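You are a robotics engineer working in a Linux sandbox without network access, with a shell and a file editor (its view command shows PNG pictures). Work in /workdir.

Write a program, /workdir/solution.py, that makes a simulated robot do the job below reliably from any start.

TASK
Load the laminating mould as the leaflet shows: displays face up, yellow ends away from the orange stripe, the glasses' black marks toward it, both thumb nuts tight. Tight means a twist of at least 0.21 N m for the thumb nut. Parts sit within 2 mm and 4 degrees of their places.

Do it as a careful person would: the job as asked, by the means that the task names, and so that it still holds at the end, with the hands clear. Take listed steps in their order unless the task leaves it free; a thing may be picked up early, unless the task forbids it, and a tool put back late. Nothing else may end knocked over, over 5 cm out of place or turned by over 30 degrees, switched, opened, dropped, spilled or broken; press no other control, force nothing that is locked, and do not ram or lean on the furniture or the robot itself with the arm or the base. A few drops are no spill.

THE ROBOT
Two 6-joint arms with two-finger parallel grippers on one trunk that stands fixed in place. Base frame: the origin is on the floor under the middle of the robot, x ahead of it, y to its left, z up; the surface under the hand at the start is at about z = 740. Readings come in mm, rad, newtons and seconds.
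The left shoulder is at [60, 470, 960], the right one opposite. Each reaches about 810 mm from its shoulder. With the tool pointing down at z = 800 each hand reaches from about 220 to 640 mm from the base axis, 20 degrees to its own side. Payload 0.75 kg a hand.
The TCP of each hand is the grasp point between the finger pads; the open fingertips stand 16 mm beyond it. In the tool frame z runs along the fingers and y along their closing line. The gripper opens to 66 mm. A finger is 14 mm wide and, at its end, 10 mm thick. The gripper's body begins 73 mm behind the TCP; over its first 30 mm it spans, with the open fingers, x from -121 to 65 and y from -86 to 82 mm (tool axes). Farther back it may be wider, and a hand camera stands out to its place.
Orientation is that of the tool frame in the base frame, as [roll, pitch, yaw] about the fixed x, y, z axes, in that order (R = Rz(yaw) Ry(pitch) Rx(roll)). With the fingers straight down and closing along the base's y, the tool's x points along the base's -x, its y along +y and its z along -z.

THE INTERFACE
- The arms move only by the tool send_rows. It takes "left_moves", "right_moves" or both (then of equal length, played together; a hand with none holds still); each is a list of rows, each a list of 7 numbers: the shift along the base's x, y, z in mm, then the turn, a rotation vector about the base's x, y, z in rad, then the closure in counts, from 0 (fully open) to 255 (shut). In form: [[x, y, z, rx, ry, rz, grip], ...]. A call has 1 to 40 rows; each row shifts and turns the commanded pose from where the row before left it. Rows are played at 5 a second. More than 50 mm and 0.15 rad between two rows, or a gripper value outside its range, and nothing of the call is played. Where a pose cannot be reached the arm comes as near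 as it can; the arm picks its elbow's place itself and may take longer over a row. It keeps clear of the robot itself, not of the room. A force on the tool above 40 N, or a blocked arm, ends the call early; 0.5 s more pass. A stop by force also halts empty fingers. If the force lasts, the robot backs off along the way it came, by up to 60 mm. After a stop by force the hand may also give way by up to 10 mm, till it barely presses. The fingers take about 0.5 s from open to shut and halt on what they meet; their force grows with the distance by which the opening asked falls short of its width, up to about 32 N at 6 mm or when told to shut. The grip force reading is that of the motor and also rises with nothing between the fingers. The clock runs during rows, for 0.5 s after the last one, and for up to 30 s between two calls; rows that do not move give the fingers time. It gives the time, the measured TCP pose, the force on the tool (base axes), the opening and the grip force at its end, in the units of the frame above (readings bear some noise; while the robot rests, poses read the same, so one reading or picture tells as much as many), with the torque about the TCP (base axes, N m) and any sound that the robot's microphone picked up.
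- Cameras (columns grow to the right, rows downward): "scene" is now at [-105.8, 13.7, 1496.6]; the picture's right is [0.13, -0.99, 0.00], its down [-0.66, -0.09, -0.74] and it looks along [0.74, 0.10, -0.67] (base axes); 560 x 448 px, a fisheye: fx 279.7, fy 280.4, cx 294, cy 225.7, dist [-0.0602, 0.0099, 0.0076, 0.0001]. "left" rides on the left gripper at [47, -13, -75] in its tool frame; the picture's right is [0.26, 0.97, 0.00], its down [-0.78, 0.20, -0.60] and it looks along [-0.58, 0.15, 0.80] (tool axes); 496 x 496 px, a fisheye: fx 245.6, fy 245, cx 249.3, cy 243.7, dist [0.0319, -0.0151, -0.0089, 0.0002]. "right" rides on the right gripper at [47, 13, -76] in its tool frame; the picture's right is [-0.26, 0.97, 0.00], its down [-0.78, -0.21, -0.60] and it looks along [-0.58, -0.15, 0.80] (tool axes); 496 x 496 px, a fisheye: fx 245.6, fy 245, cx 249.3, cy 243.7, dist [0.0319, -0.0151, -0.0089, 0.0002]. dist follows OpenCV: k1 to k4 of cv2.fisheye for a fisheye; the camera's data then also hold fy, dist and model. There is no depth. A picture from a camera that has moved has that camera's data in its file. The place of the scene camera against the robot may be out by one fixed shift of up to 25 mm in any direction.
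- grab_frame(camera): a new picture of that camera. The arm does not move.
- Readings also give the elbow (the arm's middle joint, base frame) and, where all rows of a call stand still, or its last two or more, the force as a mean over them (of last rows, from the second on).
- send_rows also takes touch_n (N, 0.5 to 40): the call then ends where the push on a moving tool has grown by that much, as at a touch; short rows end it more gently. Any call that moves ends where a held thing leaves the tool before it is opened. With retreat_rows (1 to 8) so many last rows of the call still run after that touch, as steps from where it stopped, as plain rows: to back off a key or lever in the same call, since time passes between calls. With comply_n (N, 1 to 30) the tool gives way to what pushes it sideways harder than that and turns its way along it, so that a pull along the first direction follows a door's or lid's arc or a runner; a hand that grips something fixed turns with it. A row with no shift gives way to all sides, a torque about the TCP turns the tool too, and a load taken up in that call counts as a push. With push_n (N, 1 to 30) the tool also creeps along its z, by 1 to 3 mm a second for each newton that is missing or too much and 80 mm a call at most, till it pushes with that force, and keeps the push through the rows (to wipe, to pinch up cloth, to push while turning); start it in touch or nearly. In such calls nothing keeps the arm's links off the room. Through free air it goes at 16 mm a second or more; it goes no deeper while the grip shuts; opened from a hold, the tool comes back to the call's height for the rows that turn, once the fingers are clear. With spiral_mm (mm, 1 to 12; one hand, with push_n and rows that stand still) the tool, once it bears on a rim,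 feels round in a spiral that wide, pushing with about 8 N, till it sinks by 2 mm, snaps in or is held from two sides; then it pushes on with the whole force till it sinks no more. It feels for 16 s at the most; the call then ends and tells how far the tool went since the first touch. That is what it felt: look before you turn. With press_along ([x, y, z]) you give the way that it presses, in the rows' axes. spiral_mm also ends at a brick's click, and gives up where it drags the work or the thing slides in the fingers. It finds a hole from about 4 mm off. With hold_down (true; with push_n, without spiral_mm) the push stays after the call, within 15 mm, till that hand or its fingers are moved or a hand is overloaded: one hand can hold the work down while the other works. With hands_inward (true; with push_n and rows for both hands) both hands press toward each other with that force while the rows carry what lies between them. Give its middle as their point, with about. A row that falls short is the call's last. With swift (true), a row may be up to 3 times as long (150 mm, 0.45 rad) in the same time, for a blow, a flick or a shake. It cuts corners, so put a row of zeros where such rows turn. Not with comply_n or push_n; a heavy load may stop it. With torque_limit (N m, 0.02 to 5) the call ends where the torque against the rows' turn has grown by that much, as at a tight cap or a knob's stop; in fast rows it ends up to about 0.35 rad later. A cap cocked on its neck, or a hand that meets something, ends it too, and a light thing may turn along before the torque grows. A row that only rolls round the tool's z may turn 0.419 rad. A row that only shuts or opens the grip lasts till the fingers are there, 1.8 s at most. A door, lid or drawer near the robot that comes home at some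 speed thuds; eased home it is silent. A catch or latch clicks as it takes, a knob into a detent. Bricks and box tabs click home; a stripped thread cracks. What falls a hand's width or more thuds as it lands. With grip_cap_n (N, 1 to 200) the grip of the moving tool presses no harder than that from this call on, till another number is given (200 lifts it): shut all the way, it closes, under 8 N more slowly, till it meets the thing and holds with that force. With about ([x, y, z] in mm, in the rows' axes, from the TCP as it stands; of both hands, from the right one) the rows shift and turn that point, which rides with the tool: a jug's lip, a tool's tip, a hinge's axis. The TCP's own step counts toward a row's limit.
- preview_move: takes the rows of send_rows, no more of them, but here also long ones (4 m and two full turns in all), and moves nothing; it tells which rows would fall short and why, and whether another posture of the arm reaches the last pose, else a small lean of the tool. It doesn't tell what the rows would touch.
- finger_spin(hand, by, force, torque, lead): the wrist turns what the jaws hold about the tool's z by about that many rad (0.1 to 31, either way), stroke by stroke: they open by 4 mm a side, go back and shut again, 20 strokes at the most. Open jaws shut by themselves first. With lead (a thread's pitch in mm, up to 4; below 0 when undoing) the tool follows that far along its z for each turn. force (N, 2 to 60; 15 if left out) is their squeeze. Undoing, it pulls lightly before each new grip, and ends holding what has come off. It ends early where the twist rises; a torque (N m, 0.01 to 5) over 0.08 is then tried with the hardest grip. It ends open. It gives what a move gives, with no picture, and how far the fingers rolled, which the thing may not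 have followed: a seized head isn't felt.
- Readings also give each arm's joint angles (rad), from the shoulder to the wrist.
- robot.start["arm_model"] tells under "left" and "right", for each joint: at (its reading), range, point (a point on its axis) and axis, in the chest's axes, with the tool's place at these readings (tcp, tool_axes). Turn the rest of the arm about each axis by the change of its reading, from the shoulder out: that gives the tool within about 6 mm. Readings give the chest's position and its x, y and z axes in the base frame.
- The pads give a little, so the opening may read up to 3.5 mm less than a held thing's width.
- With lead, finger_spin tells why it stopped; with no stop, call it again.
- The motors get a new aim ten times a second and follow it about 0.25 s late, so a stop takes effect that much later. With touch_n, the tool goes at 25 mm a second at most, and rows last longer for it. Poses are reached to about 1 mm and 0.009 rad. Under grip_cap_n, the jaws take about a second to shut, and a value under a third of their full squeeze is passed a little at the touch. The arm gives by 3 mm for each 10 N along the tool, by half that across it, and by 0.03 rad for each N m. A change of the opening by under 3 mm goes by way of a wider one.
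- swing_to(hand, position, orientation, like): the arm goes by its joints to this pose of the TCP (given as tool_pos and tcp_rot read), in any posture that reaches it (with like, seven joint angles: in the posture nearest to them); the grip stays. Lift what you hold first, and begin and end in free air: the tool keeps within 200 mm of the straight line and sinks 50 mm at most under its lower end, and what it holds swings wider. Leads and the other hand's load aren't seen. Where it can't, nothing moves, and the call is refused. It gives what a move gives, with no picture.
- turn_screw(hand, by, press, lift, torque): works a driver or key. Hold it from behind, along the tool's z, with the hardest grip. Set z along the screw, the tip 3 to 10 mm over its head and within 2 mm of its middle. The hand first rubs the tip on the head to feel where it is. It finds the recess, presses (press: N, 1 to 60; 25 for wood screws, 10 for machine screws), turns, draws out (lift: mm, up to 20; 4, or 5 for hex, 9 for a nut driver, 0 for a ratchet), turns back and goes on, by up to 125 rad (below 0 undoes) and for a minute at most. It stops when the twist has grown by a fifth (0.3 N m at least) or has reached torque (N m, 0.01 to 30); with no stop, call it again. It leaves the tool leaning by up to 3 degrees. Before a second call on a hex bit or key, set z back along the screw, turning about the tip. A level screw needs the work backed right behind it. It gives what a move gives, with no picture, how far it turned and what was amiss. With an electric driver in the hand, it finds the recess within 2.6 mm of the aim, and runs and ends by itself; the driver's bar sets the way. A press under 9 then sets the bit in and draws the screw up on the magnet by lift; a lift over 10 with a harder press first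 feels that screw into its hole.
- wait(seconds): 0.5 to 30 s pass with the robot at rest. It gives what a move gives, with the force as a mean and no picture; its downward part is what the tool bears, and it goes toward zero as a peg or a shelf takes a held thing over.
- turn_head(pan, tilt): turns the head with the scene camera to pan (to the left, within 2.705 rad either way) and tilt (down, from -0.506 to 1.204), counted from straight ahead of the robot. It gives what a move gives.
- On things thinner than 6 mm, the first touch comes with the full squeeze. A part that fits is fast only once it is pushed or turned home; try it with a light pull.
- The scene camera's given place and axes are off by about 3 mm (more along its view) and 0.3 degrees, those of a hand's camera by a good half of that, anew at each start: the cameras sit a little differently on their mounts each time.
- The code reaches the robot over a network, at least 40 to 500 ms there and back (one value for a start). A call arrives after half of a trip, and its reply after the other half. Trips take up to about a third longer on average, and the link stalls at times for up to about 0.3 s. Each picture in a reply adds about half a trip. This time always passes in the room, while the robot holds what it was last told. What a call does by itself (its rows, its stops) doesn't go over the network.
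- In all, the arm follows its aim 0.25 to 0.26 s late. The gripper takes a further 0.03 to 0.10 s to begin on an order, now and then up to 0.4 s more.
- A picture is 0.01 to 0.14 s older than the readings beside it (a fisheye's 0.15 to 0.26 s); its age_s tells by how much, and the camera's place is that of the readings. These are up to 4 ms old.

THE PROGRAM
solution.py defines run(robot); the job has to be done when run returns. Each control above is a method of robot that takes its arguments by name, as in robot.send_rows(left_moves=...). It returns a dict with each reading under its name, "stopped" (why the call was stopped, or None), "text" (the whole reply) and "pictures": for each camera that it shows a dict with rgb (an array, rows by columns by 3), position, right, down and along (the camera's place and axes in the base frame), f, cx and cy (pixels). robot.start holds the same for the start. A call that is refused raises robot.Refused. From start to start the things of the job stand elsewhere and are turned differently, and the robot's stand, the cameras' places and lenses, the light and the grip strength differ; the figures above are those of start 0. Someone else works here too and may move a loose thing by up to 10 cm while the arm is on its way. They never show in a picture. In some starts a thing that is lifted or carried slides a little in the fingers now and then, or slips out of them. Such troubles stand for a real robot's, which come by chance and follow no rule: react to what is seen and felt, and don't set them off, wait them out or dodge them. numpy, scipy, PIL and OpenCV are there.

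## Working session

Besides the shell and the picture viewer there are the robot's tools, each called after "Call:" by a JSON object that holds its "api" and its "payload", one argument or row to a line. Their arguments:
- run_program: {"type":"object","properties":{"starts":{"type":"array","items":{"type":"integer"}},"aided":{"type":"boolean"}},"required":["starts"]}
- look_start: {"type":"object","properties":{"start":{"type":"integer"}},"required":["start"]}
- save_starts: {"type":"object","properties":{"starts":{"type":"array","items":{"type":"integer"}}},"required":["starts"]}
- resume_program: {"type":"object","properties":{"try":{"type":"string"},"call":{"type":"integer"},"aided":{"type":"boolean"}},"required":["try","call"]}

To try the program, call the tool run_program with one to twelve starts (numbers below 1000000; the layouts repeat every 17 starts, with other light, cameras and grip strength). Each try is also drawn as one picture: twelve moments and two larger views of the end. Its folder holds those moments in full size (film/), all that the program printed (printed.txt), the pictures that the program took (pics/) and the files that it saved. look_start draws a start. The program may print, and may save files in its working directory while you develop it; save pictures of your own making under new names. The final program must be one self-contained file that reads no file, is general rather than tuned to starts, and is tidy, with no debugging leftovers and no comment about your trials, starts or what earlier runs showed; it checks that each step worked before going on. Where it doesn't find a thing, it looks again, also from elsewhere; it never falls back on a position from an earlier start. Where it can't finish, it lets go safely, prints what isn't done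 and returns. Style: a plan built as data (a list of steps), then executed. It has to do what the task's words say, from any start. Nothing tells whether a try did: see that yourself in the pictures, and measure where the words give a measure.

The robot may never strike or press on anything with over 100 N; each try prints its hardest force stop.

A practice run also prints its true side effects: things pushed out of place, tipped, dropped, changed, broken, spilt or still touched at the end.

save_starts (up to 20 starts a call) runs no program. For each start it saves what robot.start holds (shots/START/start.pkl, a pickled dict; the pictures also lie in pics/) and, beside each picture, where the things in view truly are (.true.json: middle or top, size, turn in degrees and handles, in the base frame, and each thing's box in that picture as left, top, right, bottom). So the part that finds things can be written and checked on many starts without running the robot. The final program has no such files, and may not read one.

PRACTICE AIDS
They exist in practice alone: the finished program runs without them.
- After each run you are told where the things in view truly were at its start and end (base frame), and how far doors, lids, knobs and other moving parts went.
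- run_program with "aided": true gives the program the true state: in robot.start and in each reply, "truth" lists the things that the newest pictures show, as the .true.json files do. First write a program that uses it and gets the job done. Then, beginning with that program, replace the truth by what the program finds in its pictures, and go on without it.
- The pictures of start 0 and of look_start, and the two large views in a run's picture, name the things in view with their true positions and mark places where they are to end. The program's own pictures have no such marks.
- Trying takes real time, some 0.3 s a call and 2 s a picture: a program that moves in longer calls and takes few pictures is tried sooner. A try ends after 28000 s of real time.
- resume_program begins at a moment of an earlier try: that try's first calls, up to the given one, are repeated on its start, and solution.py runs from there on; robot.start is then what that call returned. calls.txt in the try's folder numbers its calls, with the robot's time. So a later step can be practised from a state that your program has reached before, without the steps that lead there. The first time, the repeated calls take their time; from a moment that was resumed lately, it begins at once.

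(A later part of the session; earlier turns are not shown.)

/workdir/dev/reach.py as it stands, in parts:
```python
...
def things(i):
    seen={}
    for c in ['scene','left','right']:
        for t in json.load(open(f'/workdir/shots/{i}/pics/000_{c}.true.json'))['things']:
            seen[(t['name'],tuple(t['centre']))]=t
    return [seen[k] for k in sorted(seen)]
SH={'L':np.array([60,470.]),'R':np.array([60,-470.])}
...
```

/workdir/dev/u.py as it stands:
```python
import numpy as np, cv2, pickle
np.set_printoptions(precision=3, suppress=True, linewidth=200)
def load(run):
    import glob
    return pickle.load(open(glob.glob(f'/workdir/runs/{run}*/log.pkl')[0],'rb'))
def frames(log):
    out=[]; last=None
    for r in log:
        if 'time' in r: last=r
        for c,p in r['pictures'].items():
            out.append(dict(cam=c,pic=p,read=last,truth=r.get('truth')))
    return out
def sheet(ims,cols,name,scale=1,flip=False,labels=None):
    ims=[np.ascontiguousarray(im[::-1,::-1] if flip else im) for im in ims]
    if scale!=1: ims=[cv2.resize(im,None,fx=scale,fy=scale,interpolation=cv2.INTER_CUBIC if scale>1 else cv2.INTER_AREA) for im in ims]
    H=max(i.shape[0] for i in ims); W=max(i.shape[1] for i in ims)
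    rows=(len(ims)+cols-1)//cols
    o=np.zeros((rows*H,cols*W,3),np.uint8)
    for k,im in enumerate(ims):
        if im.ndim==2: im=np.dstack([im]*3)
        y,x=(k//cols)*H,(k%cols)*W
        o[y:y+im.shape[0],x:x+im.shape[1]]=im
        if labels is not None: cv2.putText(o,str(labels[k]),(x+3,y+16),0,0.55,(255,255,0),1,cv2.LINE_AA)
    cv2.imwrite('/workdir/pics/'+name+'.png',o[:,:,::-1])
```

```bash
cd /workdir && cat dev/ba.py dev/t1.py dev/t3.py dev/reach.py; cat solution.py | tail -50; cat shots/1/*/*.true.json 2>/dev/null | head -c 300; ls shots/1 shots/1/pics
```

```text
from u import *
from lib import *
def darkmask(v):
    d=(cv2.GaussianBlur(v.rgb,(0,0),1.5).max(2)<105).astype(np.uint8)
    d=cv2.morphologyEx(d,cv2.MORPH_OPEN,np.ones((7,7),np.uint8))
    n,lab=cv2.connectedComponents(d); keep=np.isin(lab,[lab[490,250],lab[2,2],lab[2,-2],lab[-2,2],lab[300,10],lab[350,485]])&(d>0)
    v.clear[cv2.dilate(keep.astype(np.uint8),np.ones((9,9),np.uint8))>0]=0
def match(v,S,T,R,occ=(),minresp=3):
    """T: object in camera"""
    eye=inv(T)[:3,3]; i=S.visible(eye)
    for O,TO in occ:
        i=i[~O.hides(inv(TO)[:3,3],apply(inv(TO)@T,S.points[i]),0)]
    P=apply(T,S.points[i]); u=v.project(P); t=v.project(P+0.1*S.along[i]@T[:3,:3].T)-u
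    ok=v.shows(u)&(norm(t)>0.03); i,u,t=i[ok],u[ok],unit(t[ok])
    if len(i)<3: return i,u,u,np.zeros(len(i))
    n=np.c_[-t[:,1],t[:,0]]
    s=np.arange(-R-0.5,R+0.51,0.25)
    prof=sum(v.sample(u[:,None]+s[None,:,None]*n[:,None]+k*t[:,None]) for k in (-1,0,1))/3
    g=norm(prof[:,4:]-prof[:,:-4])/1.73; s=s[2:-2]
    pk=np.zeros_like(g,bool); pk[:,1:-1]=(g[:,1:-1]>=g[:,:-2])&(g[:,1:-1]>g[:,2:])
    sc=np.where(pk,g*np.exp(-0.5*(s/(0.7*R))**2),0); k=np.clip(sc.argmax(1),1,len(s)-2); r=np.arange(len(i))
    a,b,c=g[r,k-1],g[r,k],g[r,k+1]
    off=s[k]+0.25*np.clip(0.5*(a-c)/np.minimum(a-2*b+c,-1e-6),-1,1)
    w=np.where((sc.max(1)>0)&(b>minresp),b/(b+10),0)
    return i,u+off[:,None]*n,n,w
def bundle(views,Ts,make,par,free,radii,step=2.0,occ=None,fixT=False,priorT=None,verbose=True):
    """make(par)->(solids,marks)"""
    par=dict(par); Ts=[T.copy() for T in Ts]
    for R in radii:
        S=Shape(*make(par),step=step)
        M=[match(v,S,T,R,occ(k,T) if occ else ()) for k,(v,T) in enumerate(zip(views,Ts))]
        for it in range(3):
            S0=Shape(*make(par),counts=S.counts); dS=[]
            for f in free:
                p=dict(par); p[f]+=0.02; dS.append((Shape(*make(p),counts=S.counts).points-S0.points)/0.02)
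            nf=len(free); N=nf+6*len(views); H=np.eye(N)*1e-6; H[:nf,:nf]+=np.eye(nf)*0.5; b=np.zeros(N); rs=[]
            for k,(v,T,(i,tg,n,w)) in enumerate(zip(views,Ts,M)):
                if len(i)<3: rs.append(0); continue
                P=S0.points[i]; u=v.project(apply(T,P)); r=((tg-u)*n).sum(1)
                G=np.stack([((v.project(apply(T,P+0.01*e))-u)*n).sum(1)/0.01 for e in np.eye(3)],1)
                J=np.c_[np.array([(G*d[i]).sum(1) for d in dS]).reshape(nf,len(i)).T,G,np.cross(P,G)]
                ww=w/(1+(r/max(0.35,R/5))**2); idx=np.r_[np.arange(nf),nf+6*k+np.arange(6)]
                H[np.ix_(idx,idx)]+=J.T@(J*ww[:,None]); b[idx]+=J.T@(r*ww); rs.append(np.median(abs(r[w>0])))
                j=idx[nf:]; H[j,j]+=(1e9 if fixT else 1)*np.r_[[0.01]*3,[50]*3]
            d=np.linalg.solve(H,b)
            for f,x in zip(free,d): par[f]+=x
            Ts=[T@nudge(d[nf+6*k:nf+6*k+6]) for k,T in enumerate(Ts)]
    if verbose:
        sd=np.sqrt(np.diag(np.linalg.inv(H)))*0.5
        print({f:'%.2f(%.2f)'%(par[f],s) for f,s in zip(free,sd)}); print(np.round(rs,2))
    return Ts,par
def overlay(v,items,scale=2,crop=None,cols=((255,0,255),(0,255,0),(0,160,255),(255,128,0),(255,0,0),(0,0,255))):
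    im=cv2.resize(v.rgb,None,fx=scale,fy=scale,interpolation=cv2.INTER_CUBIC); us=[]
    for k,(S,T) in enumerate(items):
        i=S.visible(inv(T)[:3,3]); u=v.project(apply(T,S.points[i])); u=u[v.shows(u)]; us.append(u)
        for x,y in np.rint((u+0.5)*scale-0.5).astype(int): im[max(y,0):y+1+(scale>2),max(x,0):x+1+(scale>2)]=cols[k%len(cols)]
    if crop:
        c=(us[0].min(0)+us[0].max(0))/2 if len(us[0]) else np.array([248,248]); c=np.clip(c,crop/2,496-crop/2)
        x,y=((c-crop/2)*scale).astype(int); im=im[y:y+int(crop*scale),x:x+int(crop*scale)]
    return im
def ortho(v,T,x0,x1,y0,y1,z,res):
    X,Y=np.meshgrid(np.arange(x0,x1,res),np.arange(y1,y0,-res))
    u=v.project(apply(T,np.dstack([X,Y,X*0+z])))
    return cv2.remap(v.rgb,u.astype(np.float32),None,cv2.INTER_CUBIC)
def grid(im,x0,x1,y0,y1,res,d=10):
    im=im.copy()
    for x in np.arange(np.ceil(x0/d)*d,x1,d):
        for y in np.arange(np.ceil(y0/d)*d,y1,d):
            cv2.circle(im,(int(round((x-x0)/res)),int(round((y1-y)/res))),2 if x%50==0 and y%50==0 else 1,(255,0,0) if x%50==0 or y%50==0 else (0,200,0),-1)
    return im
from kin import tool as rtool
def hand_views(log,skip=3):
    """views with finger masks, calibrated eye per camera from the start picture"""
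    F=frames(log); eye={}
    for f in F[:3]:
        if f['cam']=='scene': continue
        v=View(f['pic']); E=inv(rtool(f['read'],f['cam']))@v.T; A=adjoint(E)
        g=fit(v,finger_lines(66),inv(E),A@spread([1.5,1.5,2.5],0.2)@A.T); eye[f['cam']]=inv(g.T)
    out=[]
    for f in F[skip:]:
        v=View(f['pic']); v.fr=f; v.cam=f['cam']
        if v.cam!='scene': v.eye=eye[v.cam]; mask_gripper(v,v.eye,f['read'][v.cam+'_finger_gap'])
        out.append(v)
    return out
from ba import *
V=hand_views(load('004'),9); V5=hand_views(load('005'))
W=flat(376,135,740,-np.pi/2)
Ts=[inv(v.T)@W for v in V]
for i in (0,7,9): V.append(V5[i]); Ts.append(inv(V5[i].T)@W)
for i in (18,19,20,25,30): V.append(V5[i]); Ts.append(inv(V5[i].T)@flat(342,100,740,np.radians(-86)))
def make(p):
    s=[Solid(rect(-p['X'],p['X'],-p['Y'],p['Y']),p['h0'],p['h'],cue=BLUE)]
    for k in (-1,1):
        c=k*p['bay']
        s.append(Solid(rect(c-p['bx'],c+p['bx'],-p['by'],p['by']),p['h'],p['bh']))
        s.append(Solid(disc(k*p['sx'],0,p['sr']),p['h'],p['sh'],edges='rim side foot'))
        for a in (-1,1):
            for b in (-1,1):
                s.append(Solid(disc(c+a*p['px'],b*p['py'],p['pr']),p['h'],p['ph'],edges='side foot'))
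                s.append(Solid(disc(c+a*p['px'],b*p['py'],p['pr']),p['ph'],p['pt'],disc(c+a*p['px'],b*p['py'],p['ptr']),edges='side rim'))
    return s,drawn(rect(-p['X'],p['X'],p['s0'],p['s1']),p['h'],YELLOW,[0,2])
par=dict(X=119,Y=84.1,h0=0,h=12,bay=48,bx=25,by=56,bh=22,sx=104,sr=4,sh=53,px=22,py=70.4,pr=3,ph=20,pt=24,ptr=1,s0=79,s1=84)
S=Shape(*make(par))
for k,v in enumerate(V):
    T=Ts[k]; A=adjoint(inv(T)); f=fit(v,S,T,A@spread(7,3)@A.T); Ts[k]=f.T; v.maps={}
Ts,par=bundle(V,Ts,make,par,[k for k in par if k not in ('bay','h')],[7,5,4,3,3,2,2,1.5])
pickle.dump((Ts,par),open('t1.pkl','wb'))
S=Shape(*make(par))
sheet([overlay(V[18],[(S,Ts[18])],3)[100:800,200:1250],overlay(V[24],[(S,Ts[24])],3)[600:1300,500:1400]],2,'a',flip=True)
sheet([V5[i].rgb[y:y+150,x:x+200] for i,x,y in ((19,140,120),(21,130,110),(18,150,120),(20,140,140),(22,200,120),(25,130,140))],3,'b',3.2,True)
from ba import *
V5=hand_views(load('005'))
def truth(v,name,near):
    t=min((t for t in v.fr['truth'] if t['name']==name),key=lambda t:norm(np.array(t['centre'][:2])-near))
    return flat(*t['centre'][:2],740,np.radians(t['yaw']))
def run(idx,name,near,off,make,par,fixed,radii,sp=(7,3)):
    V=[V5[i] for i in idx]; S=Shape(*make(par),step=1); Ts=[]
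    for v in V:
        T=inv(v.T)@truth(v,name,near)@off; A=adjoint(inv(T)); f=fit(v,S,T,A@spread(*sp)@A.T); Ts.append(f.T); v.maps={}; print('%.2f'%f.share,end=' ')
    Ts,par=bundle(V,Ts,make,par,[k for k in par if k not in fixed],radii,step=1)
    return V,Ts,Shape(*make(par),step=1)
def guide(p):
    s=[Solid(rect(-p['X'],p['X'],p['y0'],p['y1']),0,p['h'],cue=LIGHT)]
    s.append(Solid(rect(-p['rx'],p['rx'],p['ry0'],p['y1']),p['h'],p['H'],rect(-p['rx'],p['rx'],p['ry0'],p['ry1'])))
    for k in (-1,1):
        a,b=sorted((k*p['ax'],k*p['X'])); a2,b2=sorted((k*p['ax2'],k*p['X']))
        s.append(Solid(rect(a,b,p['y1'],p['y2']),0,p['h'],cue=LIGHT))
        s.append(Solid(rect(a,b,p['y1'],p['y2']),p['h'],p['H2'],rect(a2,b2,p['y1'],p['y2']),cue=LIGHT))
    return s,sum((drawn(disc(k*p['hx'],0,p['r']),p['h'],DARK) for k in (-1,1)),[])
par=dict(X=37,y0=-7,y1=7,y2=21,h=19,H=22,H2=22,rx=29.4,ry0=3.5,ry1=4.5,ax=29.4,ax2=31.5,hx=22,r=3.4)
best=None
for off in (shift(0,-7,0),flat(0,7,0,np.pi)):
    V,Ts,S=run(range(17,26),'end guide',(367,-129),off,guide,par,('hx',),[3,3,2,2,1.5,1.5])
    ims=[overlay(v,[(S,T)],3,150) for v,T in zip(V,Ts)]
    best=(best or [])+ims[:4]
sheet(best,4,'a',flip=True)
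def plate(p):
    s=[Solid(rect(-p['X'],p['X'],-p['Y'],p['Y']),p['z0'],p['z1'],cue=BLUE),Solid(rounded(p['hx'],p['hy'],2,2),p['z1'],p['H'],edges='rim side foot',cue=DARK)]
    for k in (-1,1): s.append(Solid(rect(k*48-p['bx'],k*48+p['bx'],-p['by'],p['by']),p['b0'],p['z0'],edges='foot side',cue=DARK))
    return s,sum((drawn(disc(k*p['sx'],0,p['r']),p['z1'],DARK) for k in (-1,1)),[])
V,Ts,S=run([7,8,9,10,11],'press plate',(381,405),np.eye(4),plate,dict(X=118,Y=62,z0=6,z1=12,hx=9,hy=28,H=38,sx=104,r=4.7,bx=26,by=56,b0=0),('sx','z1'),[6,4,3,3,2,2,1.5,1.5])
ims=[overlay(v,[(S,T)],2,400) for v,T in zip(V[2::2],Ts[2::2])]
def nut(p): return [Solid(disc(0,0,p['R'],12),p['z0'],16,cue=YELLOW,edges='top side foot')],drawn(disc(0,0,p['r'],12),16,DARK)
V,Ts,S=run([26,27,28,29],'thumb nut',(431,-72),np.eye(4),nut,dict(R=15,z0=4,r=4.5),('R',),[3,3,2,2,1.5,1.5])
sheet([overlay(v,[(S,T)],4,90) for v,T in zip(V,Ts)],4,'c',flip=True)
sheet(ims,2,'b',flip=True)
from u import *; from kin import *
import json
def things(i):
    seen={}
    for c in ['scene','left','right']:
        for t in json.load(open(f'/workdir/shots/{i}/pics/000_{c}.true.json'))['things']:
            seen[(t['name'],tuple(t['centre']))]=t
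    return [seen[k] for k in sorted(seen)]
SH={'L':np.array([60,470.]),'R':np.array([60,-470.])}
def minlean(p,z,ydir,sh):
    # lean about the closing line ydir (horizontal)
    for a in np.radians(np.arange(0,66,2.5)):
        for s in (1,-1):
            x=np.array([-ydir[1],ydir[0]])*s
            w=p-216*np.sin(a)*x; wz=z+216*np.cos(a)-960
            r=np.linalg.norm(w-sh)
            d=np.hypot(r,wz)
            if d>603: continue
            a1=np.arctan2(r,wz)-np.arccos((306**2+d*d-300**2)/(2*306*d))
            if a1<1.41: return int(round(np.degrees(a)))
    return 99
if __name__=='__main__':
  for i in range(17):
    out=[]
    for t in things(i):
        n=t['name']; c=np.array(t['centre'][:2]); a=np.radians(t['yaw']); X=np.array([np.cos(a),np.sin(a)]); Y=np.array([-X[1],X[0]])
        if n in('bare display','cover glass','silicone pad'):
            b=min((minlean(c+o*Y,t['centre'][2]-3,X,sh),abs(o),k) for k,sh in SH.items() for o in (-45,0,45))
            b0=min((minlean(c,t['centre'][2]-3,X,sh),k) for k,sh in SH.items())
            out.append(f"{n.split()[1][:3]}:{b0[1]}{b0[0]}/{b[2]}{b[0]}")
        elif n=='end guide':
            b=min((minlean(c,748,Y,sh),k) for k,sh in SH.items()); out.append(f"g:{b[1]}{b[0]}")
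        elif n=='thumb nut':
            b=min((minlean(c,745,np.array([-(c-sh)[1],(c-sh)[0]])/np.linalg.norm(c-sh),sh),k) for k,sh in SH.items()); out.append(f"n:{b[1]}{b[0]}")
        elif n=='laminating mould':
            s='M['
            for x,y in ((-45,72),(-45,-72),(45,72),(45,-72),(-45,0),(45,0),(0,0),(-103,0),(103,0)):
                p=c+x*X+y*Y; s+=' %d/%d'%tuple(np.linalg.norm(p-SH[k]) for k in 'LR')
            m=s+']'
    print(i,' '.join(out)); print('    ',m)
class Dev:
    def __init__(s,robot):
        s.robot=robot; s.log=[robot.start]; s.r=robot.start
        s.cmd={h:tool(robot.start,h) for h in ('left','right')}
        s.g={'left':0,'right':0}
    def go(s,h,T,g=None,hold=2,step=30,**kw):
        if g is not None: s.g[h]=g
        T0=s.cmd[h]; d=T[:3,3]-T0[:3,3]; w=rotvec(T[:3,:3]@T0[:3,:3].T)
        n=int(max(np.linalg.norm(d)/step,np.linalg.norm(w)/0.1))+1
        rows=[[*map(float,d/n),*map(float,w/n),s.g[h]]]*n+[[0,0,0,0,0,0,s.g[h]]]*hold
        while rows:
            r=s.robot.send_rows(**{h+'_moves':rows[:40]},**kw); rows=rows[40:]
        s.cmd[h]=T.copy(); r['cmd']=(h,T.copy()); s.log.append(r); s.r=r
        if r['stopped']: print(r['text'][:200])
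        return r
    def look(s,c,tag=''):
        r=s.robot.grab_frame(camera=c); r['tag']=tag; s.log.append(r); return r
    def save(s): pickle.dump(s.log,open('log.pkl','wb'))
def P(x,y,z,yaw=0,pit=0,roll=0): return pose(rot([0,0,yaw])@rot([0,pit,0])@rot([roll,0,0])@DOWN,[x,y,z])
def run(robot):
    d=Dev(robot)
    print(robot.preview_move(left_moves=[[300,160,-250,0,0,0,0]])['text'])
    d.go('right',P(380,-300,1000))
    d.go('left',P(380,135,900))
    for g in (0,32,64,128,192,230,255):
        d.go('left',P(380,135,830,0,0.3),g=g,hold=5); d.look('left','fing')
    d.go('left',P(380,135,900),g=0)
    # plate
    for a in [(381,405,850,0,0.4),(381,405,810,0,0),(381,405,810,-1.57,0),(381,330,800,-0.8,-0.2),(320,405,790,0,-0.4)]:
        d.go('left',P(*a)); d.look('left','plate')
    d.go('left',P(400,405,850))
    for a in [(537,432,800,0,0.2),(600,370,810,0,0),(533,211,800,0,0.2),(533,211,800,-1,0),(500,300,850,0,0.4)]:
        d.go('left',P(*a)); d.look('left','sheet')
    d.go('left',P(330,400,1000))
    d.go('right',P(367,-129,850))
    for a in [(367,-129,790,0,0),(367,-129,790,0.8,0),(367,-129,790,1.57,0),(367,-129,790,2.4,0),(367,-129,790,0,0.4),(367,-129,790,-0.8,0),(367,-129,790,-1.57,0),(340,-129,785,0,-0.5),(367,-170,785,1.57,-0.5)]:
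        d.go('right',P(*a)); d.look('right','guide')
    d.go('right',P(431,-72,820))
    for a in [(431,-72,785,0,0),(431,-72,785,0,0.4),(400,-72,775,0,-0.6),(400,-72,800,0,0)]:
        d.go('right',P(*a)); d.look('right','nut')
    d.go('right',P(350,60,880,1.0,-0.2))
    for g in (0,32,64,128,192,230,255):
        d.go('right',P(350,60,840,1.0,-0.2),g=g,hold=5); d.look('right','fing')
    d.go('right',P(350,-200,900),g=0)
    # friction
    x=np.array([350,-200,900.])
    for ax in range(3):
        for s in [1]*8+[-1]*16+[1]*8:
            x[ax]+=1.5*s; r=d.go('right',P(*x),hold=0); r['tag']='fric'
    d.save()
{"time_s": 0.0, "things": [{"name": "laminating mould", "centre": [376.0, 135.0, 766.0], "size": [240.0, 170.0, 53.0], "yaw": -90.0, "tilt": 0, "foot_top_z": [740.0, 793.0], "box": [0, -24, 227, 173]}, {"name": "end guide", "centre": [367.0, -129.0, 751.0], "size": [74.0, 28.0, 22.0], "yaw": 163.0, shots/1:
pics
start.pkl

shots/1/pics:
000_left.json
000_left.png
000_left.true.json
000_right.json
000_right.png
000_right.true.json
000_scene.json
000_scene.png
000_scene.true.json
```

View /workdir/start0/pics/000_scene.png

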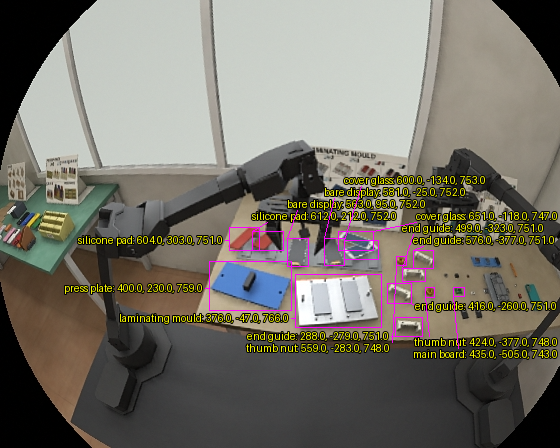

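```bash
cd /workdir/dev && cat > layouts.py <<'E'
from reach import *
ims=[]
for i in range(17):
    im=np.full((470,820,3),235,np.uint8)
    def px(p): return (int((620-p[1])*0.65),int((860-p[0])*0.65))
    for k,sh in SH.items(): cv2.circle(im,px(sh),int(600*.65),(150,150,150),1); cv2.circle(im,px(sh),int(690*.65),(200,200,200),1)
    col={'bare display':(0,0,0),'cover glass':(0,120,255),'silicone pad':(255,0,0),'end guide':(0,150,0),'thumb nut':(200,150,0),'laminating mould':(120,0,120),'press plate':(0,0,200)}
    print('---',i)
    for t in sorted(things(i),key=lambda t:t['centre'][2]):
        c=np.array(t['centre'][:2]); a=np.radians(t['yaw']); X=np.array([np.cos(a),np.sin(a)]); Y=np.array([-X[1],X[0]]); s=np.array(t['size'])/2
        P=[px(c+u*s[0]*X+v*s[1]*Y) for u,v in((1,1),(-1,1),(-1,-1),(1,-1))]
        cv2.polylines(im,[np.array(P)],True,col.get(t['name'],(170,170,170)),2 if t['name'] in col else 1,cv2.LINE_AA)
        if t['name'] in col: cv2.line(im,px(c),px(c+s[1]*Y),col[t['name']],1)
        if t['name'] in('bare display','cover glass','silicone pad'):
            print('  ',t['name'],t['centre'],t['yaw'],'tilt',t['tilt'],t['foot_top_z'])
    cv2.putText(im,str(i),(5,25),0,0.9,(0,0,0),2); ims.append(im)
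sheet(ims[:9],3,'lay0',0.8); sheet(ims[9:],3,'lay1',0.8)
E
python layouts.py; python -c "
from reach import *
for t in things(1): print(t)"
```

```text
--- 0
   cover glass [651.0, -118.0, 747.0] 155.0 tilt 8 [740.0, 755.0]
   silicone pad [604.0, 303.0, 751.0] -115.0 tilt 17 [740.0, 761.0]
   bare display [563.0, 95.0, 752.0] -92.0 tilt 0 [751.0, 753.0]
   bare display [581.0, -25.0, 752.0] -74.0 tilt 0 [751.0, 753.0]
   silicone pad [612.0, 212.0, 752.0] -115.0 tilt 9 [740.0, 764.0]
   cover glass [600.0, -134.0, 753.0] 36.0 tilt 8 [744.0, 762.0]
--- 1
   bare display [661.0, 383.0, 741.0] -176.0 tilt 0 [740.0, 742.0]
   cover glass [634.0, 354.0, 749.0] -68.0 tilt 6 [741.0, 757.0]
   cover glass [551.0, 183.0, 752.0] 81.0 tilt 0 [751.0, 752.0]
   silicone pad [587.0, 86.0, 752.0] 63.0 tilt 7 [743.0, 760.0]
   silicone pad [537.0, 432.0, 753.0] 161.0 tilt 0 [751.0, 755.0]
   bare display [533.0, 211.0, 754.0] -27.0 tilt 0 [752.0, 755.0]
--- 2
   silicone pad [648.0, 302.0, 749.0] 153.0 tilt 15 [740.0, 759.0]
   bare display [525.0, 31.0, 752.0] 165.0 tilt 0 [751.0, 753.0]
   bare display [615.0, 4.0, 752.0] -36.0 tilt 10 [740.0, 764.0]
   cover glass [545.0, 285.0, 752.0] -77.0 tilt 0 [751.0, 752.0]
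   cover glass [590.0, -83.0, 752.0] 88.0 tilt 0 [751.0, 752.0]
   silicone pad [526.0, 388.0, 753.0] 87.0 tilt 0 [751.0, 755.0]
--- 3
   bare display [623.0, 244.0, 750.0] 122.0 tilt 7 [740.0, 760.0]
   silicone pad [555.0, 492.0, 750.0] 63.0 tilt 9 [740.0, 761.0]
   silicone pad [633.0, 365.0, 750.0] -112.0 tilt 6 [740.0, 759.0]
   cover glass [563.0, 108.0, 752.0] -26.0 tilt 0 [751.0, 752.0]
   cover glass [618.0, 196.0, 752.0] 171.0 tilt 7 [747.0, 758.0]
   bare display [557.0, 87.0, 754.0] -77.0 tilt 0 [752.0, 755.0]
--- 4
   silicone pad [640.0, 289.0, 749.0] 23.0 tilt 7 [740.0, 758.0]
   bare display [566.0, 238.0, 752.0] 64.0 tilt 0 [751.0, 753.0]
   bare display [593.0, 58.0, 752.0] 143.0 tilt 0 [751.0, 753.0]
   cover glass [585.0, -21.0, 753.0] 65.0 tilt 4 [748.0, 758.0]
   silicone pad [513.0, 130.0, 753.0] 6.0 tilt 0 [751.0, 755.0]
   cover glass [617.0, 267.0, 756.0] 43.0 tilt 3 [751.0, 760.0]
--- 5
   bare display [605.0, -216.0, 752.0] 79.0 tilt 0 [751.0, 753.0]
   cover glass [627.0, -115.0, 752.0] 55.0 tilt 0 [751.0, 752.0]
   silicone pad [595.0, 248.0, 752.0] -83.0 tilt 17 [740.0, 765.0]
   silicone pad [605.0, 161.0, 752.0] -95.0 tilt 10 [744.0, 760.0]
   bare display [562.0, -97.0, 754.0] -178.0 tilt 2 [751.0, 757.0]
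   cover glass [625.0, -155.0, 755.0] 35.0 tilt 9 [745.0, 766.0]
--- 6
   bare display [663.0, 138.0, 741.0] -164.0 tilt 0 [740.0, 742.0]
   cover glass [652.0, -72.0, 743.0] 9.0 tilt 3 [740.0, 746.0]
   silicone pad [621.0, 365.0, 750.0] 119.0 tilt 8 [740.0, 760.0]
   bare display [574.0, -8.0, 752.0] -139.0 tilt 0 [751.0, 753.0]
   cover glass [555.0, 157.0, 752.0] -86.0 tilt 0 [751.0, 752.0]
   silicone pad [591.0, 70.0, 753.0] 60.0 tilt 0 [751.0, 755.0]
--- 7
   bare display [667.0, 109.0, 741.0] 179.0 tilt 0 [740.0, 742.0]
   silicone pad [568.0, 398.0, 749.0] 124.0 tilt 7 [740.0, 759.0]
   cover glass [544.0, -39.0, 752.0] 0.0 tilt 0 [751.0, 752.0]
   silicone pad [592.0, 298.0, 753.0] -169.0 tilt 0 [751.0, 755.0]
   bare display [564.0, 9.0, 754.0] -21.0 tilt 0 [752.0, 755.0]
   cover glass [547.0, 283.0, 754.0] -134.0 tilt 4 [749.0, 759.0]
--- 8
   bare display [668.0, 122.0, 741.0] 12.0 tilt 0 [740.0, 742.0]
   bare display [609.0, -127.0, 749.0] 117.0 tilt 7 [740.0, 758.0]
   silicone pad [617.0, 315.0, 749.0] -95.0 tilt 13 [740.0, 757.0]
   cover glass [520.0, 172.0, 752.0] 121.0 tilt 0 [751.0, 752.0]
   cover glass [543.0, 57.0, 752.0] 93.0 tilt 0 [751.0, 752.0]
   silicone pad [590.0, 220.0, 752.0] 101.0 tilt 9 [740.0, 765.0]
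--- 9
   silicone pad [587.0, 439.0, 744.0] -142.0 tilt 3 [739.0, 750.0]
   silicone pad [588.0, 271.0, 751.0] -126.0 tilt 8 [740.0, 762.0]
   bare display [571.0, -7.0, 752.0] -124.0 tilt 0 [751.0, 753.0]
   cover glass [521.0, -61.0, 752.0] -122.0 tilt 0 [751.0, 753.0]
   bare display [499.0, -49.0, 754.0] 75.0 tilt 1 [752.0, 756.0]
   cover glass [519.0, 30.0, 754.0] 99.0 tilt 3 [749.0, 759.0]
--- 10
   cover glass [637.0, 261.0, 741.0] -174.0 tilt 0 [740.0, 741.0]
   bare display [591.0, 6.0, 749.0] -33.0 tilt 8 [740.0, 759.0]
   cover glass [597.0, 137.0, 749.0] -106.0 tilt 8 [740.0, 759.0]
   silicone pad [612.0, 291.0, 750.0] 76.0 tilt 7 [740.0, 760.0]
   bare display [593.0, 163.0, 751.0] 119.0 tilt 8 [741.0, 761.0]
   silicone pad [545.0, 394.0, 753.0] -95.0 tilt 0 [751.0, 755.0]
--- 11
   silicone pad [648.0, 418.0, 748.0] -92.0 tilt 11 [740.0, 755.0]
   cover glass [646.0, 224.0, 750.0] 92.0 tilt 8 [740.0, 760.0]
   cover glass [610.0, 36.0, 751.0] 97.0 tilt 12 [740.0, 762.0]
   bare display [515.0, 151.0, 752.0] -174.0 tilt 17 [740.0, 763.0]
   bare display [580.0, -46.0, 752.0] -4.0 tilt 0 [751.0, 753.0]
   silicone pad [618.0, 283.0, 752.0] 101.0 tilt 8 [740.0, 763.0]
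--- 12
   cover glass [657.0, -89.0, 743.0] -176.0 tilt 4 [740.0, 746.0]
   bare display [516.0, 220.0, 750.0] 70.0 tilt 8 [740.0, 760.0]
   silicone pad [554.0, 403.0, 750.0] 79.0 tilt 12 [740.0, 761.0]
   silicone pad [631.0, 293.0, 751.0] 80.0 tilt 8 [740.0, 763.0]
   bare display [625.0, 67.0, 752.0] 49.0 tilt 0 [751.0, 753.0]
   cover glass [585.0, 60.0, 754.0] -7.0 tilt 2 [751.0, 757.0]
--- 13
   bare display [549.0, 4.0, 750.0] -97.0 tilt 9 [744.0, 757.0]
   bare display [507.0, 121.0, 752.0] -64.0 tilt 0 [751.0, 753.0]
   cover glass [501.0, 229.0, 752.0] 45.0 tilt 0 [751.0, 752.0]
   silicone pad [517.0, 338.0, 753.0] -92.0 tilt 0 [751.0, 755.0]
   silicone pad [569.0, 427.0, 753.0] 87.0 tilt 10 [740.0, 766.0]
   cover glass [503.0, 18.0, 754.0] 97.0 tilt 8 [745.0, 762.0]
--- 14
   cover glass [636.0, -402.0, 741.0] -155.0 tilt 0 [740.0, 741.0]
   bare display [632.0, 63.0, 749.0] -100.0 tilt 7 [740.0, 758.0]
   silicone pad [626.0, 196.0, 749.0] 153.0 tilt 7 [740.0, 757.0]
   cover glass [570.0, -142.0, 752.0] 30.0 tilt 0 [751.0, 752.0]
   bare display [573.0, -78.0, 753.0] 29.0 tilt 2 [751.0, 756.0]
   silicone pad [535.0, 256.0, 753.0] -85.0 tilt 0 [751.0, 755.0]
--- 15
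   bare display [657.0, 162.0, 747.0] 2.0 tilt 11 [740.0, 754.0]
   cover glass [639.0, 315.0, 750.0] -10.0 tilt 13 [740.0, 759.0]
   cover glass [583.0, 4.0, 752.0] -25.0 tilt 0 [751.0, 752.0]
   bare display [605.0, -27.0, 753.0] 52.0 tilt 2 [750.0, 757.0]
   silicone pad [544.0, 401.0, 753.0] 104.0 tilt 0 [751.0, 755.0]
   silicone pad [555.0, 320.0, 755.0] 88.0 tilt 5 [747.0, 763.0]
--- 16
   silicone pad [609.0, 433.0, 745.0] 90.0 tilt 5 [740.0, 749.0]
   bare display [636.0, 186.0, 750.0] 118.0 tilt 8 [740.0, 761.0]
   bare display [627.0, -35.0, 752.0] -174.0 tilt 0 [751.0, 753.0]
   cover glass [632.0, 110.0, 752.0] -106.0 tilt 0 [751.0, 752.0]
   cover glass [562.0, 147.0, 753.0] -178.0 tilt 3 [751.0, 755.0]
   silicone pad [547.0, 72.0, 755.0] -21.0 tilt 3 [750.0, 760.0]
{'name': 'bare display', 'centre': [533.0, 211.0, 754.0], 'size': [58.0, 126.0, 2.0], 'yaw': -27.0, 'tilt': 0, 'foot_top_z': [752.0, 755.0]}
{'name': 'bare display', 'centre': [661.0, 383.0, 741.0], 'size': [58.0, 126.0, 2.0], 'yaw': -176.0, 'tilt': 0, 'foot_top_z': [740.0, 742.0], 'box': [429, 260, 458, 270]}
{'name': 'battery cell', 'centre': [345.0, -305.0, 743.0], 'size': [24.0, 54.0, 6.0], 'yaw': -84.0, 'tilt': 0, 'foot_top_z': [740.0, 745.0], 'box': [132, 167, 158, 199]}
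{'name': 'cover glass', 'centre': [551.0, 183.0, 752.0], 'size': [58.0, 126.0, 1.0], 'yaw': 81.0, 'tilt': 0, 'foot_top_z': [751.0, 752.0]}
{'name': 'cover glass', 'centre': [634.0, 354.0, 749.0], 'size': [58.0, 126.0, 1.0], 'yaw': -68.0, 'tilt': 6, 'foot_top_z': [741.0, 757.0], 'box': [435, 261, 452, 271]}
{'name': 'end guide', 'centre': [309.0, -55.0, 751.0], 'size': [74.0, 28.0, 22.0], 'yaw': -164.0, 'tilt': 0, 'foot_top_z': [740.0, 762.0], 'box': [258, 111, 292, 160]}
{'name': 'end guide', 'centre': [367.0, -129.0, 751.0], 'size': [74.0, 28.0, 22.0], 'yaw': 163.0, 'tilt': 0, 'foot_top_z': [740.0, 762.0], 'box': [228, 152, 248, 198]}
{'name': 'end guide', 'centre': [524.0, -125.0, 751.0], 'size': [74.0, 28.0, 22.0], 'yaw': -67.0, 'tilt': 0, 'foot_top_z': [740.0, 762.0], 'box': [238, 231, 275, 262]}
{'name': 'end guide', 'centre': [606.0, -86.0, 751.0], 'size': [74.0, 28.0, 22.0], 'yaw': -44.0, 'tilt': 0, 'foot_top_z': [740.0, 762.0], 'box': [265, 258, 295, 288]}
{'name': 'laminating mould', 'centre': [376.0, 135.0, 766.0], 'size': [240.0, 170.0, 53.0], 'yaw': -90.0, 'tilt': 0, 'foot_top_z': [740.0, 793.0], 'box': [312, 91, 452, 218]}
{'name': 'press plate', 'centre': [381.0, 405.0, 759.0], 'size': [236.0, 124.0, 38.0], 'yaw': -82.0, 'tilt': 0, 'foot_top_z': [740.0, 778.0], 'box': [422, 92, 520, 208]}
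{'name': 'sheet rest', 'centre': [563.0, 250.0, 745.0], 'size': [516.0, 110.0, 11.0], 'yaw': -90.0, 'tilt': 0, 'foot_top_z': [740.0, 751.0], 'box': [311, 225, 350, 270]}
{'name': 'silicone pad', 'centre': [537.0, 432.0, 753.0], 'size': [58.0, 126.0, 4.0], 'yaw': 161.0, 'tilt': 0, 'foot_top_z': [751.0, 755.0]}
{'name': 'silicone pad', 'centre': [587.0, 86.0, 752.0], 'size': [58.0, 126.0, 4.0], 'yaw': 63.0, 'tilt': 7, 'foot_top_z': [743.0, 760.0], 'box': [331, 244, 361, 280]}
{'name': 'thumb nut', 'centre': [431.0, -72.0, 748.0], 'size': [30.0, 30.0, 16.0], 'yaw': -176.0, 'tilt': 0, 'foot_top_z': [740.0, 756.0], 'box': [267, 194, 284, 212]}
{'name': 'thumb nut', 'centre': [627.0, -163.0, 748.0], 'size': [30.0, 30.0, 16.0], 'yaw': 90.0, 'tilt': 0, 'foot_top_z': [740.0, 756.0], 'box': [242, 278, 254, 291]}
```

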